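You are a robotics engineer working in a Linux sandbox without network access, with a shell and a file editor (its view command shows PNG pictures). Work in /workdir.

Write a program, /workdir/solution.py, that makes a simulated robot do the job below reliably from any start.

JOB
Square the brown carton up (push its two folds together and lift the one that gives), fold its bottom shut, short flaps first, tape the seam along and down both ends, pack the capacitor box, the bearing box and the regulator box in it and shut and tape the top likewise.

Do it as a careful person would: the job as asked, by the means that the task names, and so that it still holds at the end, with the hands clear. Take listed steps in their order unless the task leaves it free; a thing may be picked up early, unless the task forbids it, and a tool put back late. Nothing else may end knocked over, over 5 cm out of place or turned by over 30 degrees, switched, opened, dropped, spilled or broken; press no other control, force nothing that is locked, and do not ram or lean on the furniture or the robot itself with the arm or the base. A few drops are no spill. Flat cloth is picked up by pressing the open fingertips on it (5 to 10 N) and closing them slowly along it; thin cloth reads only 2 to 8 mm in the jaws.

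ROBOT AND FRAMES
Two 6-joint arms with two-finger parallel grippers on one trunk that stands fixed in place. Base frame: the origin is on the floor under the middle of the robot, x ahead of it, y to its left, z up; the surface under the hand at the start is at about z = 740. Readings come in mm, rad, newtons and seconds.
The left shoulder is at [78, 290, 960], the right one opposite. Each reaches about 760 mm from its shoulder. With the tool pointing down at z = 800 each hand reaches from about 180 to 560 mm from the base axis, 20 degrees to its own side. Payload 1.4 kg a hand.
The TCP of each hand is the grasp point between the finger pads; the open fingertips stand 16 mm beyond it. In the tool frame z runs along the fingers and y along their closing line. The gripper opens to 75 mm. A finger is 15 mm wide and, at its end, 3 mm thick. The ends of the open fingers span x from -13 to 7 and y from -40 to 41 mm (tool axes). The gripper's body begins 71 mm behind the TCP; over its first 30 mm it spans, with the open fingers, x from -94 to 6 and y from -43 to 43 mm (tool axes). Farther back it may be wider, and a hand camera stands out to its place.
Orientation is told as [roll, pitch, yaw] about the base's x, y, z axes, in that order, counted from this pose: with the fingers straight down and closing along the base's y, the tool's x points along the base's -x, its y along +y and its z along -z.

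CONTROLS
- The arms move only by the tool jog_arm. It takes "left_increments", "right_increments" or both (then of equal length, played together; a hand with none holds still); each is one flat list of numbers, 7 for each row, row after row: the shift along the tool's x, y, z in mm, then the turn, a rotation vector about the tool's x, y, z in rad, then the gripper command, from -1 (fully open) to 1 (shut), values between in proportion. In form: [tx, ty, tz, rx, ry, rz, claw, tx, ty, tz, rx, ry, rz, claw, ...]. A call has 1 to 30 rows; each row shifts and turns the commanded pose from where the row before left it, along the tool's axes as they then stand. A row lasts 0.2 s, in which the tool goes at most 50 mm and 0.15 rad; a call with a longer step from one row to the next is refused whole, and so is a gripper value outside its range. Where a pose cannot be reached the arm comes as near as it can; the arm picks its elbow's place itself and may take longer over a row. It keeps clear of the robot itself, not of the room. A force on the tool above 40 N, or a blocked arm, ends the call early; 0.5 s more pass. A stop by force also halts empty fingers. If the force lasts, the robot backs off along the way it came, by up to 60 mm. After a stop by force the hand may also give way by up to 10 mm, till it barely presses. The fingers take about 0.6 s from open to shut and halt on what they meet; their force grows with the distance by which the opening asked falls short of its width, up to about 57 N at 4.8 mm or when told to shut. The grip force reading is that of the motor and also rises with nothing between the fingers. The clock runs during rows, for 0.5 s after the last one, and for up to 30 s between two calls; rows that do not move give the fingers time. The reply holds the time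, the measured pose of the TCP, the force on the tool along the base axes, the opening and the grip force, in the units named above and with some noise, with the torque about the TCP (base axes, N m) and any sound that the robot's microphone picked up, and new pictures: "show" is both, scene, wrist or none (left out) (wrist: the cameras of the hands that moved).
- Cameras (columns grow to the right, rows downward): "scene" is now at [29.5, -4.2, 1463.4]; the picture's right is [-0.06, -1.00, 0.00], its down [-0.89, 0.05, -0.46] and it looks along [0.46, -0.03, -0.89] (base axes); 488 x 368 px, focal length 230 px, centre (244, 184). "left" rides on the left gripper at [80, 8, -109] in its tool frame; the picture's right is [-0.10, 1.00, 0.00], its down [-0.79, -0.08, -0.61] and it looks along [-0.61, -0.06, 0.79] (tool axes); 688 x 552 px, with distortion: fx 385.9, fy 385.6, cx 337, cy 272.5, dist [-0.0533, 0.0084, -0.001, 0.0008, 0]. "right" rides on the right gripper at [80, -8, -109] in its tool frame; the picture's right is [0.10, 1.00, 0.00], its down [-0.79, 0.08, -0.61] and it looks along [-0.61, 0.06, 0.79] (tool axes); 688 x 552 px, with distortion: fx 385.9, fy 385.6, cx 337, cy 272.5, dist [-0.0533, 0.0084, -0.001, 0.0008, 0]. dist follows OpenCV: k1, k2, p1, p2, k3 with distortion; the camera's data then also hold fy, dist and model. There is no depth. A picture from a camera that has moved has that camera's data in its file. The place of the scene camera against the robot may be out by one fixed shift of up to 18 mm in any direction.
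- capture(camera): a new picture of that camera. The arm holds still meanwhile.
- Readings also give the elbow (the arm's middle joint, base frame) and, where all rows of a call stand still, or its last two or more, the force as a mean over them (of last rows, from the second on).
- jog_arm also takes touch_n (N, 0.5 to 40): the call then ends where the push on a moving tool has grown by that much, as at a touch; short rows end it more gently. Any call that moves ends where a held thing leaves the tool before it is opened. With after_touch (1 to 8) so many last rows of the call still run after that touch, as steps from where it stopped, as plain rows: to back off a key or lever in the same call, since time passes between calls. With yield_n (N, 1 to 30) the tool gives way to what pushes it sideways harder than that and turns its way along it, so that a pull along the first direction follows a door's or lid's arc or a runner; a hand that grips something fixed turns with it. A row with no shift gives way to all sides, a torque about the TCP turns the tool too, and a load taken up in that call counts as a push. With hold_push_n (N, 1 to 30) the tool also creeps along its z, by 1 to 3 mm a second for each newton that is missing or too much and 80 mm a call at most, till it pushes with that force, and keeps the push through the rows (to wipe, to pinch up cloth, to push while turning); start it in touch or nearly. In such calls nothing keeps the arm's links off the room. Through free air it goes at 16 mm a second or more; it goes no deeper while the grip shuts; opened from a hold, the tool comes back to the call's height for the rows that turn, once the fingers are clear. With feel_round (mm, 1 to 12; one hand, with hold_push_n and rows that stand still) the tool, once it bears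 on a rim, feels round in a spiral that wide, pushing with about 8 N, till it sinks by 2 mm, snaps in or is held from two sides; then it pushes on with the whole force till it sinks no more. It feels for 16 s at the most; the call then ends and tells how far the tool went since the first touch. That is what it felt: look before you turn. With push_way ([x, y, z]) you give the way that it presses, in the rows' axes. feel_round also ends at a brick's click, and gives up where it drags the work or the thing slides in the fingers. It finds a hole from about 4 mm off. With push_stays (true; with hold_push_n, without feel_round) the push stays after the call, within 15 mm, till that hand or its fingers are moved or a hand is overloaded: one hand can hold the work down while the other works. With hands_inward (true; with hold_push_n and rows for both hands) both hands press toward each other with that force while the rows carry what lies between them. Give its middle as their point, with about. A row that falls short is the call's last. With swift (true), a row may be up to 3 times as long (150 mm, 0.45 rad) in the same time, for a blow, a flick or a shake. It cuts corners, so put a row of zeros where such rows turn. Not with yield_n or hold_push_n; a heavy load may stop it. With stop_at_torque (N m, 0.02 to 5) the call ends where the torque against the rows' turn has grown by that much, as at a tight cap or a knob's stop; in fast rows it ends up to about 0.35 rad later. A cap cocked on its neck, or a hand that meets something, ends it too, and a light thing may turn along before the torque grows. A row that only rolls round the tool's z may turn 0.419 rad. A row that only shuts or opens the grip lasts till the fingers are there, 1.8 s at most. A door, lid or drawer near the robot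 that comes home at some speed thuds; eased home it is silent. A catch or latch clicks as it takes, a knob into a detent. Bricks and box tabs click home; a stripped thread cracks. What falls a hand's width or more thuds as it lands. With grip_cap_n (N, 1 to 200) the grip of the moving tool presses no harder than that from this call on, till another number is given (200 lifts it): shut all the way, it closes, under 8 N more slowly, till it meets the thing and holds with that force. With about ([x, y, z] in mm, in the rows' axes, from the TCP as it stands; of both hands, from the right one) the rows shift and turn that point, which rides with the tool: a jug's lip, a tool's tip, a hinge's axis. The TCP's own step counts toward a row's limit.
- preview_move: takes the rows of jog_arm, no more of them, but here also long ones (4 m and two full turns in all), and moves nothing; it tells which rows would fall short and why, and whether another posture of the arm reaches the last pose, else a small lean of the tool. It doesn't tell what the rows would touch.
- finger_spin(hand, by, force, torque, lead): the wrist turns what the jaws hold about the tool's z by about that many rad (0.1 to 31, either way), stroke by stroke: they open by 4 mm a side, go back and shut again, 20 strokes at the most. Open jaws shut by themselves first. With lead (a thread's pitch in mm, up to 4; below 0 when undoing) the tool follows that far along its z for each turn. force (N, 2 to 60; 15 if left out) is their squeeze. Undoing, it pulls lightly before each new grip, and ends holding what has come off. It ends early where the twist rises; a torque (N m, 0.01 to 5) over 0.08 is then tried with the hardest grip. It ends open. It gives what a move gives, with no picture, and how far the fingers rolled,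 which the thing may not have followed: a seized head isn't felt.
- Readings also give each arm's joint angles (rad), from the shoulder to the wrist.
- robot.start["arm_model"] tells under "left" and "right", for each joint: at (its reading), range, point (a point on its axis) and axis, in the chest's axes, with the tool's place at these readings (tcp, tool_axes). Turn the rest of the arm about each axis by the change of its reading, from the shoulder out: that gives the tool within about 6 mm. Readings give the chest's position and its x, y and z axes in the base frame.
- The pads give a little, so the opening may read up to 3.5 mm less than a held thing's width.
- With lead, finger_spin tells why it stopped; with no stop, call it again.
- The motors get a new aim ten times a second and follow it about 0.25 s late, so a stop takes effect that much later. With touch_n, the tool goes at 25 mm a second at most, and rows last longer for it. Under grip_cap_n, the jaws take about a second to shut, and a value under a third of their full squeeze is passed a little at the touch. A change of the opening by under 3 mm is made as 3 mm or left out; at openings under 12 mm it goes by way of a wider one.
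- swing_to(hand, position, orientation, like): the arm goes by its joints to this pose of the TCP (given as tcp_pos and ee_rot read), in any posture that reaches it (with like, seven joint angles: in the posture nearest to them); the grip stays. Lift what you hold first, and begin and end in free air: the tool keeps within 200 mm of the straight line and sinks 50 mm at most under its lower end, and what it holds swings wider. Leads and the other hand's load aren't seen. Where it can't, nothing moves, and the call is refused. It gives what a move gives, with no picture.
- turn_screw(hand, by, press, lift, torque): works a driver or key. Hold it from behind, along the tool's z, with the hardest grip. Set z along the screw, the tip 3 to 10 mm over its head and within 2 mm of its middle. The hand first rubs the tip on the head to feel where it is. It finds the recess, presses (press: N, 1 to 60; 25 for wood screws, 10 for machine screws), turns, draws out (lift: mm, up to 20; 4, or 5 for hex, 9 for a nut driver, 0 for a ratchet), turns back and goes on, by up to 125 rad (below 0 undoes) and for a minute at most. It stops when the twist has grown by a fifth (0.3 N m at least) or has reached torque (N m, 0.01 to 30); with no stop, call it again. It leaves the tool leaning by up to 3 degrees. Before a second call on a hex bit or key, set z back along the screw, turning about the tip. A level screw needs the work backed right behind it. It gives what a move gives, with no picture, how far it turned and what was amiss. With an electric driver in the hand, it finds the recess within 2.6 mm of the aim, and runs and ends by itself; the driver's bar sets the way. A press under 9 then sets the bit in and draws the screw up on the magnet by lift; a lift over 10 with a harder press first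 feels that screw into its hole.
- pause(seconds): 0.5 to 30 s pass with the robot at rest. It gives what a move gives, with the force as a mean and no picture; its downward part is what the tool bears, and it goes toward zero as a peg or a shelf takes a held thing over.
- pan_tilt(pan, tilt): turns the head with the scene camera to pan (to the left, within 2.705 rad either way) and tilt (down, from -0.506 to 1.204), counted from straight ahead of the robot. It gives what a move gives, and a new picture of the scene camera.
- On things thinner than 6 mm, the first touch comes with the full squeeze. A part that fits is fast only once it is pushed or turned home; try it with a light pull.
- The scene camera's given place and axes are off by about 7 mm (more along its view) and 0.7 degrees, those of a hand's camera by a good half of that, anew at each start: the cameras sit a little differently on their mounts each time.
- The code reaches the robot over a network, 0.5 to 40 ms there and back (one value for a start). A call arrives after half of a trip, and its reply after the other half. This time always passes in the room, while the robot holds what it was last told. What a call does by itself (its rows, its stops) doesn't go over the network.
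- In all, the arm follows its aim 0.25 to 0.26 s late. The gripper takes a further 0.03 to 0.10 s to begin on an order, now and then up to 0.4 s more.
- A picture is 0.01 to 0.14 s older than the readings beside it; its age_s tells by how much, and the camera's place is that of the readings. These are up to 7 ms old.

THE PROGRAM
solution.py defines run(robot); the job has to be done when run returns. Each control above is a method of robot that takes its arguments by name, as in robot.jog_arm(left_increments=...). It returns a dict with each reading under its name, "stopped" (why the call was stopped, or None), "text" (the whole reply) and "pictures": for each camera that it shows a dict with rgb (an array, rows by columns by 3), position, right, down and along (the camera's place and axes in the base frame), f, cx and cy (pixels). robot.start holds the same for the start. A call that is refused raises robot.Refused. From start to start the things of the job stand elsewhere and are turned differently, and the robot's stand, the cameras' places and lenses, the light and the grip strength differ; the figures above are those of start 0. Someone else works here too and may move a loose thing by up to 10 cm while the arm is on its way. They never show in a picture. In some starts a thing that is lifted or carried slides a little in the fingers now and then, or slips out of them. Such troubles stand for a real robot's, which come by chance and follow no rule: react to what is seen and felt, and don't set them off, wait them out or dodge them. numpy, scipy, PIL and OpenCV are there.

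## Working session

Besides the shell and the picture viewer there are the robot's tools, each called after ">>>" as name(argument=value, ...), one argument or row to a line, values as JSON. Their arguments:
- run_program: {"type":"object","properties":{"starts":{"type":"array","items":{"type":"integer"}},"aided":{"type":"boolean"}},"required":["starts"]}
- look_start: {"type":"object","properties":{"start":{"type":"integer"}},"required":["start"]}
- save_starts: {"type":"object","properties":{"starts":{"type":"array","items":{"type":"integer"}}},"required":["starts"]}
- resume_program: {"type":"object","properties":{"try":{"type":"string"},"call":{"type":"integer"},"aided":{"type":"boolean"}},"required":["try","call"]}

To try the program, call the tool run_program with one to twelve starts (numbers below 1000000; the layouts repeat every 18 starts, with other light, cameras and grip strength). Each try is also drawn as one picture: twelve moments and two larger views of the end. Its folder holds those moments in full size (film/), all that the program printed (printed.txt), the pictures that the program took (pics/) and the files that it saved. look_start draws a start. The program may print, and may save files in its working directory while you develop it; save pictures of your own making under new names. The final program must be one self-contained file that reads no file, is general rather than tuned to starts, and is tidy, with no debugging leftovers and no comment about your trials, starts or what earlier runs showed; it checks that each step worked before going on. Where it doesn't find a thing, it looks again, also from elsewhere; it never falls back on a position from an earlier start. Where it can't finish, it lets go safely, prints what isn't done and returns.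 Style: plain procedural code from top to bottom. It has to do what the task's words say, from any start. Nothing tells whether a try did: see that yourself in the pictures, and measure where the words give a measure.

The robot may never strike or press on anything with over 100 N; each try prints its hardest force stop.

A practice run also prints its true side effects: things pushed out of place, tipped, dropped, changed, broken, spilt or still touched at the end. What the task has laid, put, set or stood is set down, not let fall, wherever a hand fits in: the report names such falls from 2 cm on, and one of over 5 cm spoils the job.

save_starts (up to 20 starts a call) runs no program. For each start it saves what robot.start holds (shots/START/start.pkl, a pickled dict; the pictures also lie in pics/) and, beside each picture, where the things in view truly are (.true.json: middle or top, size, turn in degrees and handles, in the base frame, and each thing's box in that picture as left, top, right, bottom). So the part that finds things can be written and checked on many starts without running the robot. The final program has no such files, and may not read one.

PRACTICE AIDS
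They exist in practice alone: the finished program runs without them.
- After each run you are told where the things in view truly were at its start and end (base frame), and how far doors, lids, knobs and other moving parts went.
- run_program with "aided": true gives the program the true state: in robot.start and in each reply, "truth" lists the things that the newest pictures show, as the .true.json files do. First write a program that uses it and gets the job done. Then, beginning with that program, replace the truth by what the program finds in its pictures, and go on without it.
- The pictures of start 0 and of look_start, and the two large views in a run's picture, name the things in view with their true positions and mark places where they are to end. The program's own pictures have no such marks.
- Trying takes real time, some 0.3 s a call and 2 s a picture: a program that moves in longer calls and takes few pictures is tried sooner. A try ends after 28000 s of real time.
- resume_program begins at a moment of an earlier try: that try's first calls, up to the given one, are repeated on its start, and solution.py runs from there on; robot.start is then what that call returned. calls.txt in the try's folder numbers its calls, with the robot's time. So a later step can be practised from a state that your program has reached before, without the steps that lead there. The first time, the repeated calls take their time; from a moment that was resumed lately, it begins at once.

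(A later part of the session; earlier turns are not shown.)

>>> resume_program(
  try="051_start17",
  call=131,
  aided=true,
)

```text
start 17: the program ran to its end; ended at 312 s after 33 calls; force stops 0; side effects: none; picture: runs/052_start17/film.png
truly, at the start (base frame, mm): brown carton middle [290.0, -25.0, 742.0], turned -90.0 degrees; capacitor box middle [392.0, 158.0, 758.0], turned -68.0 degrees; brown carton inside top [245.0, -25.0, 818.0], turned -90.0 degrees; bearing box middle [414.0, 297.0, 754.0], turned 44.0 degrees; regulator box middle [501.0, 176.0, 762.0], turned 169.0 degrees; brown carton left wall middle [290.0, 10.0, 748.0], turned to 2.0 degrees (shut 90.0, open 0.0); brown carton front bottom flap middle [201.0, -25.0, 742.0], turned to 0.0 degrees (shut 90.0, open 0.0); brown carton left bottom flap middle [205.0, 10.0, 748.0], turned to 0.0 degrees (shut 90.0, open 0.0); brown carton back wall middle [290.0, -175.0, 751.0], turned to 178.0 degrees (shut 90.0, open 0.0); brown carton back bottom flap middle [201.0, -175.0, 751.0], turned to 0.0 degrees (shut 90.0, open 0.0); brown carton left top flap middle [375.0, 10.0, 748.0], turned to 0.0 degrees (shut 90.0, open 0.0); brown carton front top flap middle [379.0, -25.0, 742.0], turned to 0.0 degrees (shut 90.0, open 0.0); brown carton back top flap middle [379.0, -175.0, 751.0], turned to 0.0 degrees (shut 90.0, open 0.0); carton leaflet middle [669.0, -100.0, 873.0], turned -90.0 degrees; red tape gun middle [304.0, -466.0, 769.0], turned 10.0 degrees
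truly, at the end (base frame, mm): brown carton middle [444.0, 2.0, 792.0], turned -75.0 degrees; capacitor box middle [511.0, 282.0, 758.0], turned 1.0 degrees; bearing box middle [414.0, 297.0, 754.0], turned 44.0 degrees; regulator box middle [314.0, 280.0, 762.0], turned -178.0 degrees; brown carton left top flap middle [341.0, 89.0, 877.0], turned to 0.0 degrees (shut 90.0, open 0.0); brown carton right top flap middle [398.0, -127.0, 877.0], turned to -0.0 degrees (shut 90.0, open 0.0); brown carton left wall middle [341.0, 89.0, 792.0], turned to 88.5 degrees (shut 90.0, open 0.0); red tape gun middle [388.0, -544.0, 769.0], turned 21.0 degrees; brown carton right wall middle [398.0, -127.0, 792.0], turned to 88.5 degrees (shut 90.0, open 0.0); brown carton front top flap middle [443.0, 2.0, 881.0], turned to 0.7 degrees (shut 90.0, open 0.0); brown carton back top flap middle [297.0, -41.0, 881.0], turned to 0.7 degrees (shut 90.0, open 0.0); brown carton left bottom flap middle [352.0, 52.0, 746.0], turned to 90.0 degrees (shut 90.0, open 0.0); brown carton right bottom flap middle [388.0, -91.0, 746.0], turned to 90.0 degrees (shut 90.0, open 0.0); brown carton back wall middle [296.0, -41.0, 792.0], turned to 91.5 degrees (shut 90.0, open 0.0); brown carton front bottom flap middle [407.0, -8.0, 742.0], turned to 90.3 degrees (shut 90.0, open 0.0); brown carton back bottom flap middle [333.0, -31.0, 742.0], turned to 90.3 degrees (shut 90.0, open 0.0)
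truly, parts that move: brown carton left wall turns from 90 (shut) to 0 (open) degrees: 2 at the start, 2 to 89.6 on the way, 88.5 at the end; brown carton front bottom flap turns from 90 (shut) to 0 (open) degrees: 0 at the start, 0 to 90.3 on the way, 90.3 at the end; brown carton left bottom flap turns from 90 (shut) to 0 (open) degrees: 0 at the start, 0 to 92.4 on the way, 90 at the end; brown carton back wall turns from 90 (shut) to 0 (open) degrees: 178 at the start, 90.4 to 178 on the way, 91.5 at the end; brown carton back bottom flap turns from 90 (shut) to 0 (open) degrees: 0 at the start, 0 to 90.4 on the way, 90.3 at the end; brown carton left top flap turns from 90 (shut) to 0 (open) degrees: 0 at the start, 0 to 0 on the way, 0 at the end; brown carton front top flap turns from 90 (shut) to 0 (open) degrees: 0 at the start, -1.4 to 0.7 on the way, 0.7 at the end; brown carton back top flap turns from 90 (shut) to 0 (open) degrees: 0 at the start, 0 to 3.3 on the way, 0.7 at the end
```

```bash
/workdir/l | cut -c1-230
```

```text
/workdir/runs/052_start17
  131 == hold_far_edge t=241 real=0 | w=88 bb=90 bf=90 bl=92 br=90 tb=2 [ 432. -244.  866.] yaw -67
  131 [(20, 90, 30, 20), (14, 90, 30, 28), (19, 90, 38, 20), (10, 90, 38, 28), (9, 65, 30, 20), (0, 65, 30, 28), (10, 65, 38, 20)] | w=88 bb=90 bf=90 bl=92 br=90 tb=2 [ 432. -244.  866.] yaw -67
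  134 == finish_tape t=246 real=7 | w=88 bb=90 bf=90 bl=92 br=90 tb=2 [ 432. -243.  867.] yaw -67
  ## 135 ['heard: rip, rip, rip, rip']
  136 roll (-100, 12, 45, -1.5, 5) heard: rip, rip, rip, rip | w=88 bb=90 bf=90 bl=92 br=90 [ 432. -244.  867.] yaw -67 roller [-134.    5.   -9.] lean 39 true [-134.    6.  -12.]
  137 roll (-124, 0, 55, 3, 1)  | w=88 bb=90 bf=90 bl=92 br=90 [ 432. -244.  867.] yaw -67 roller [-116.   -3.   10.] lean 55 true [-118.    0.    7.]
  138 roll (-124, -35, 55, 4, 0)  | w=88 bb=90 bf=90 bl=92 br=90 [ 432. -245.  867.] yaw -67 roller [-118.    3.    8.] lean 57 true [-119.    6.    6.]
  139 roll (-124, -58, 55, 4, 0)  | w=88 bb=90 bf=90 bl=92 br=90 tb=2 [ 433. -244.  866.] yaw -67 roller [-118.    5.    6.] lean 59 true [-120.    7.    5.]
  141 roll (-124, -58, 45, 4, 0) heard: rip | w=88 bb=90 bf=90 bl=92 br=90 tb=2 [ 433. -244.  867.] yaw -67 roller [-122.    5.  -35.] lean 45 true [-126.    8.  -39.]
  ## 142 ['heard: snap']
  142 roll (-124, -58, 35, 4, 0) heard: snap | w=88 bb=90 bf=90 bl=92 br=90 tb=2 [ 434. -245.  867.] yaw -67 roller [-123.    4.  -49.] lean 36 true [-127.    7.  -51.]
  143 roll (-165, 50, 25, 0, 0)  | w=88 bb=90 bf=90 bl=92 br=90 [ 432. -246.  867.] yaw -67 roller [-169.    6.   56.] lean 24 true [-174.    7.   53.]
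  143 == leave_tape t=264 real=29 | w=88 bb=90 bf=90 bl=92 br=90 [ 432. -246.  867.] yaw -67
  147 == rest_gun t=273 real=37 | w=88 bb=90 bf=90 bl=92 [ 432. -246.  866.] yaw -67
  ## 149 ['stopped in row 6 (right hand): the held thing left the tool; the commanded pose is now the measured one']
  153 == turn_over t=288 real=47 | w=88 bb=90 bf=90 bl=92 [ 446. -226.  866.] yaw -61
  156 squeezed | w=88 bb=90 bf=90 bl=92 [ 445. -225.  867.] yaw -61
  157 lifted | w=88 bb=90 bf=90 bl=92 [ 449. -225.  955.] yaw -61 tilt [  4. -86.   0.]
  158 half | w=88 bb=90 bf=90 bl=91 [ 459. -216.  929.] yaw -65 tilt [  1.  10. -80.]
  159 turned | w=88  [ 424. -235.  926.] yaw -65 tilt [ 2. 50. 40.]
  161 down | w=88  [370. -19. 792.] yaw -75
  164 == pack_capacitor t=312 real=64 | w=88  [370. -19. 792.] yaw -75
```

```bash
cd /workdir; ls; wc src/*
```

```text
__pycache__
dev
kin0.py
l
pics
runs
shots
solution.py
src
start0
tab.py
  262  1479 10473 src/a_base.py
   47    91  1122 src/b_truth.py
  538  3189 24328 src/c_job.py
  145   796  5915 src/devwrap.py
   51   186  3257 src/dry.py
    6    44   311 src/mk
   11    32   502 src/sub
   10    30   484 src/tr
    9    28   494 src/util.py
 1079  5875 46886 total
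```

```bash
cd /workdir/src; cat a_base.py
```

```text
"""Squares up a flat carton, shuts and tapes its bottom, packs three boxes and shuts and tapes its top.

Lengths are in mm, forces in N, moments in N m. A hand's pose is (fingertip position, tool axes).
"""
import itertools
import re

import cv2
import numpy as np
from scipy.optimize import least_squares
from scipy.spatial.transform import Rotation

X, Y, Z = np.eye(3)
rad = np.radians
TABLE = 740.0

SIDE = {"left": 1.0, "right": -1.0}
DOWN = np.diag([-1.0, 1.0, -1.0])
AHEAD = np.array([[0.0, 0, 1], [0, 1, 0], [-1, 0, 0]])
TIP = 16 * Z
JOINT_LOW = np.array([-2.583, -1.535, 0.035, -1.535, 0.035, -2.059])
JOINT_HIGH = np.array([3.019, 2.059, 3.054, 1.535, 3.106, 2.059])
JOINT_STIFFNESS = np.array([80.0, 80, 80, 10, 10, 10])

LENGTH, WIDTH, HEIGHT, FLAP, BOARD = 220.0, 150.0, 100.6, 76.8, 3.5
BOXES = {"capacitor box": (75, 36, 36), "regulator box": (70, 50, 45), "bearing box": (50, 40, 28)}
BOX_GRIP = 10
STOCK_EDGE = 262.0
HOLD_BACK, PUSH_RADIUS, DEEPEST = 45.0, 62.0, 162.0
TAPE_PLACE, TAPE_YAW = np.array([405.0, -240.0, TABLE]), rad(-64)
SPIT_HEIGHT, PACK_YAW = 67.0, rad(-72)

GUN_HALF, GUN_WEIGHT = 29.0, 5.5
ROLLER, GUN_BALANCE = np.array([141.5, -50.5, 0]), np.array([10.0, -10, -3])
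GUN_GRASP = np.array([-42.0, -17, -20]), Rotation.from_euler("xy", (180, -20), degrees=True).as_matrix()

state = {}


# ---------------------------------------------------------------- geometry

def vec(*values):
    return np.array(values, float)


def unit(v):
    return v / np.linalg.norm(v)


def turn(rotation_vector):
    return cv2.Rodrigues(np.asarray(rotation_vector, float))[0]


def turn_between(a, b):
    return Rotation.from_matrix(a.T @ b).as_rotvec()


def blend(a, b, degrees):
    """Direction a, turned toward the direction b that is square to it."""
    return a * np.cos(rad(degrees)) + b * np.sin(rad(degrees))


def axes(z, x):
    z = unit(z)
    x = unit(x - z * (z @ x))
    return np.column_stack([x, np.cross(z, x), z])


def shifted(pose, shift):
    return pose[0] + shift, pose[1]


def wrapped(angle, period=2 * np.pi):
    return (angle + period / 2) % period - period / 2


# ---------------------------------------------------------------- the arms

def arm_chain(hand, q):
    """Place and axes of each link from the shoulder out, and last those of the fingertip."""
    side = SIDE[hand]
    turns = (-side * q[0] * Z, q[1] * Y, (q[2] - np.pi / 2) * Y, q[3] * Y,
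             side * (q[4] - np.pi / 2) * Z, -side * q[5] * X)
    links = ((20, 0, 0), (0, 0, 264), (245, 0, 60), (74, 0, 0), (0, 0, 0), (182.3, 0, -44))
    p, R, chain = vec(60, 300 * side, 960), np.eye(3), []
    for joint, link in zip(turns, links):
        R = R @ turn(joint)
        chain.append((p, R))
        p = p + R @ link
    return chain + [(p, R @ AHEAD)]


def solve_arm(hand, pose):
    """Joint angles for a pose, and how far they are inside their ranges (below 0: out of reach)."""
    side = SIDE[hand]
    wrist = pose[0] - pose[1] @ (44, 0, 182.3) - (60, 300 * side, 960)
    azimuth = np.arctan2(wrist[1], wrist[0])
    M = turn(-azimuth * Z) @ pose[1] @ AHEAD.T
    yaw = np.arcsin(np.clip(M[1, 0], -1, 1))
    pitch = np.arctan2(-M[2, 0], M[0, 0])
    roll = np.arctan2(-M[1, 2], M[1, 1])
    out = np.hypot(wrist[0], wrist[1]) - 20 - 74 * np.cos(pitch)
    up = wrist[2] + 74 * np.sin(pitch)
    upper, fore, span = 264.0, np.hypot(245, 60), np.hypot(out, up)
    bend = np.arccos(np.clip((span ** 2 - upper ** 2 - fore ** 2) / (2 * upper * fore), -1, 1))
    shoulder = np.arctan2(out, up) - np.arctan2(fore * np.sin(bend), upper + fore * np.cos(bend))
    elbow = bend + np.arctan2(60, 245)
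    q = vec(-side * azimuth, shoulder, elbow, pitch - shoulder - elbow + np.pi / 2,
            np.pi / 2 + side * yaw, -side * roll)
    return q, min((q - JOINT_LOW).min(), (JOINT_HIGH - q).min(), (upper + fore - span) / 100)


def reachable(hand, pose, margin=0.08):
    return solve_arm(hand, pose)[1] > margin


def leaned_into_reach(hand, pose):
    """The pose with the tool leaned outward, or inward, as little as brings it within reach."""
    across = unit(np.cross(pose[0] - (60, 300 * SIDE[hand], 0), Z))
    for degrees in sorted(range(-60, 61, 2), key=abs):
        leaned = pose[0], turn(rad(degrees) * across) @ pose[1]
        if reachable(hand, leaned, 0.12):
            return leaned
    raise RuntimeError(f"the {hand} hand cannot reach {pose[0].round()}")


def loaded(hand, pose, force, at=None, moment=(0, 0, 0)):
    """The aim at which the soft joints hold the pose while exerting a force and a moment."""
    q = solve_arm(hand, pose)[0]
    at = pose[0] if at is None else at
    side = SIDE[hand]
    torques = [(R @ axis) @ (np.cross(at - p, force) / 1000 + moment)
               for (p, R), axis in zip(arm_chain(hand, q), (-side * Z, Y, Y, Y, side * Z, -side * X))]
    return arm_chain(hand, q + torques / JOINT_STIFFNESS)[-1]


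def hand_spheres(hand, pose, opening):
    """Rows of x, y, z and radius that fill the fingers, the gripper's body and its camera."""
    y = 8 * SIDE[hand]
    parts = [np.linspace((-44, 0, -182, 31), (-44, 0, -121, 31), 3),
             np.linspace((0, y, -131, 7), (75, y, -131, 7), 7), [(86, y, -133, 17)]]
    parts += [np.linspace((-79, row, -102, 16), (-9, row, -102, 16), 4) for row in (-28, 0, 28)]
    for finger, t in itertools.product((-1, 1), np.linspace(0, 1, 9)):
        r = 2 + 11 * t
        rest = finger * (opening / 2 + r), -2 - 75 * t, r
        parts.append(np.linspace((7 - r - 15 * t, *rest), (r - 13 - 65 * t, *rest), 4))
    spheres = np.vstack(parts)
    return np.c_[pose[0] + spheres[:, :3] @ pose[1].T, spheres[:, 3]]


def arm_spheres(hand, q, opening):
    _, (shoulder, _), (elbow, fore), (pitch, link), (wrist, _), _, pose = arm_chain(hand, q)
    knee = elbow + fore @ (50, 0, 58)
    links = ((shoulder, elbow, 42, 7), (elbow, knee, 50, 3), (knee, pitch, 38, 7),
             (pitch, wrist, 33, 3), (wrist, wrist + 60 * link[:, 2], 33, 3))
    return np.vstack([np.linspace((*a, r), (*b, r), n) for a, b, r, n in links]
                     + [hand_spheres(hand, pose, opening)])


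def gap_between(some, others):
    return (np.linalg.norm(some[:, None, :3] - others[:, :3], axis=2) - some[:, None, 3] - others[:, 3]).min()


# ---------------------------------------------------------------- moving

def ask(control, **arguments):
    reply = getattr(state["robot"], control)(**arguments)
    state["reading"].update({name: value for name, value in reply.items() if name != "pictures"})
    return reply


def pose_of(hand):
    reading = state["reading"]
    R = Rotation.from_euler("xyz", reading[hand + "_ee_rot"]).as_matrix() @ DOWN
    return reading[hand + "_tcp_pos"] + R @ TIP, R


def gap_of(hand):
    return state["reading"][hand + "_finger_gap"]


def cut_into_rows(paths, step, spin):
    """For each hand the pose at the end of each row; the hands pass their n-th poses together."""
    rows = {hand: [state["aim"][hand]] for hand in paths}
    for i in range(max(map(len, paths.values()))):
        legs = {}
        for hand, path in paths.items():
            (p, R), goal = rows[hand][-1], path[min(i, len(path) - 1)]
            legs[hand] = p, R, goal[0] - p, turn_between(R, goal[1])
        count = 1 + int(max(max(np.linalg.norm(way) / step, np.linalg.norm(twist) / spin)
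                            for _, _, way, twist in legs.values()))
        for hand, (p, R, way, twist) in legs.items():
            rows[hand] += [(p + way * t, R @ turn(twist * t)) for t in np.arange(1, count + 1) / count]
    return {hand: poses[1:] for hand, poses in rows.items()}


def increments(hand, poses):
    numbers = []
    for (p, R), (to, Q) in zip([state["aim"][hand]] + poses, poses):
        numbers += [*R.T @ (to - Q @ TIP - p + R @ TIP), *turn_between(R, Q), 1 - state["opening"][hand] / 37.5]
    return [float(number) for number in numbers]


def move(paths, step=45.0, spin=0.145, opening=None, **options):
    """Takes each named hand through its list of poses. Returns what was heard on the way."""
    if opening is not None:
        state["opening"].update(dict.fromkeys(paths, opening))
    rows = cut_into_rows(paths, step, spin)
    heard = ""
    while any(rows.values()):
        reply = ask("jog_arm", **{hand + "_increments": increments(hand, rows[hand][:30]) for hand in rows}, **options)
        heard += " ".join(line for line in reply["text"].split("\n") if "heard" in line)
        trouble = reply["stopped"] or ("out of reach" if "out of reach" in reply["text"] else None)
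        for hand in rows:
            state["aim"][hand] = pose_of(hand) if trouble else rows[hand][:30][-1]
        require(not trouble or "left the tool" in trouble, f"a move was stopped ({trouble})")
        done = int(re.search(r"row (\d+)", trouble)[1]) - 1 if trouble else 30
        rows = {hand: poses[done:] for hand, poses in rows.items()}
    return heard


def route(hand, *goals):
    """Poses through free air from the present aim by way of the goals, with all joints turning evenly."""
    path, q = [], solve_arm(hand, state["aim"][hand])[0]
    for goal in goals:
        end, margin = solve_arm(hand, goal)
        if margin < 0:
            raise RuntimeError(f"the {hand} hand cannot reach {goal[0].round()}")
        probe = [arm_chain(hand, angles)[-1] for angles in np.linspace(q, end, 9)]
        count = 1 + int(8 * max(max(np.linalg.norm(b[0] - a[0]) / 43, np.linalg.norm(turn_between(a[1], b[1])) / 0.139)
                                for a, b in zip(probe, probe[1:])))
        path += [arm_chain(hand, angles)[-1] for angles in np.linspace(q, end, count + 1)[1:]]
        q = end
    return path


def settle(hand, pose, tolerance=2.5):
    """Makes up for the joints' friction until the hand reads the pose."""
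    for _ in range(2):
        error = pose[0] - pose_of(hand)[0]
        if tolerance < np.linalg.norm(error) < 20:
            move({hand: [shifted(state["aim"][hand], error)]})


def grip(hand, opening, **options):
    move({hand: [state["aim"][hand]]}, opening=opening, **options)
    return gap_of(hand)


def aside(hand):
    """A pose beside the work, out of the head camera's way."""
    side = SIDE[hand]
    return vec(330, 330 * side - 30, 1000), turn(rad(10) * (side - 1) * Z) @ turn(-0.3 * Y) @ DOWN


def step_aside(*hands):
    move({hand: route(hand, aside(hand)) for hand in hands})


def require(condition, failure):
    if not condition:
        raise RuntimeError(failure)
```

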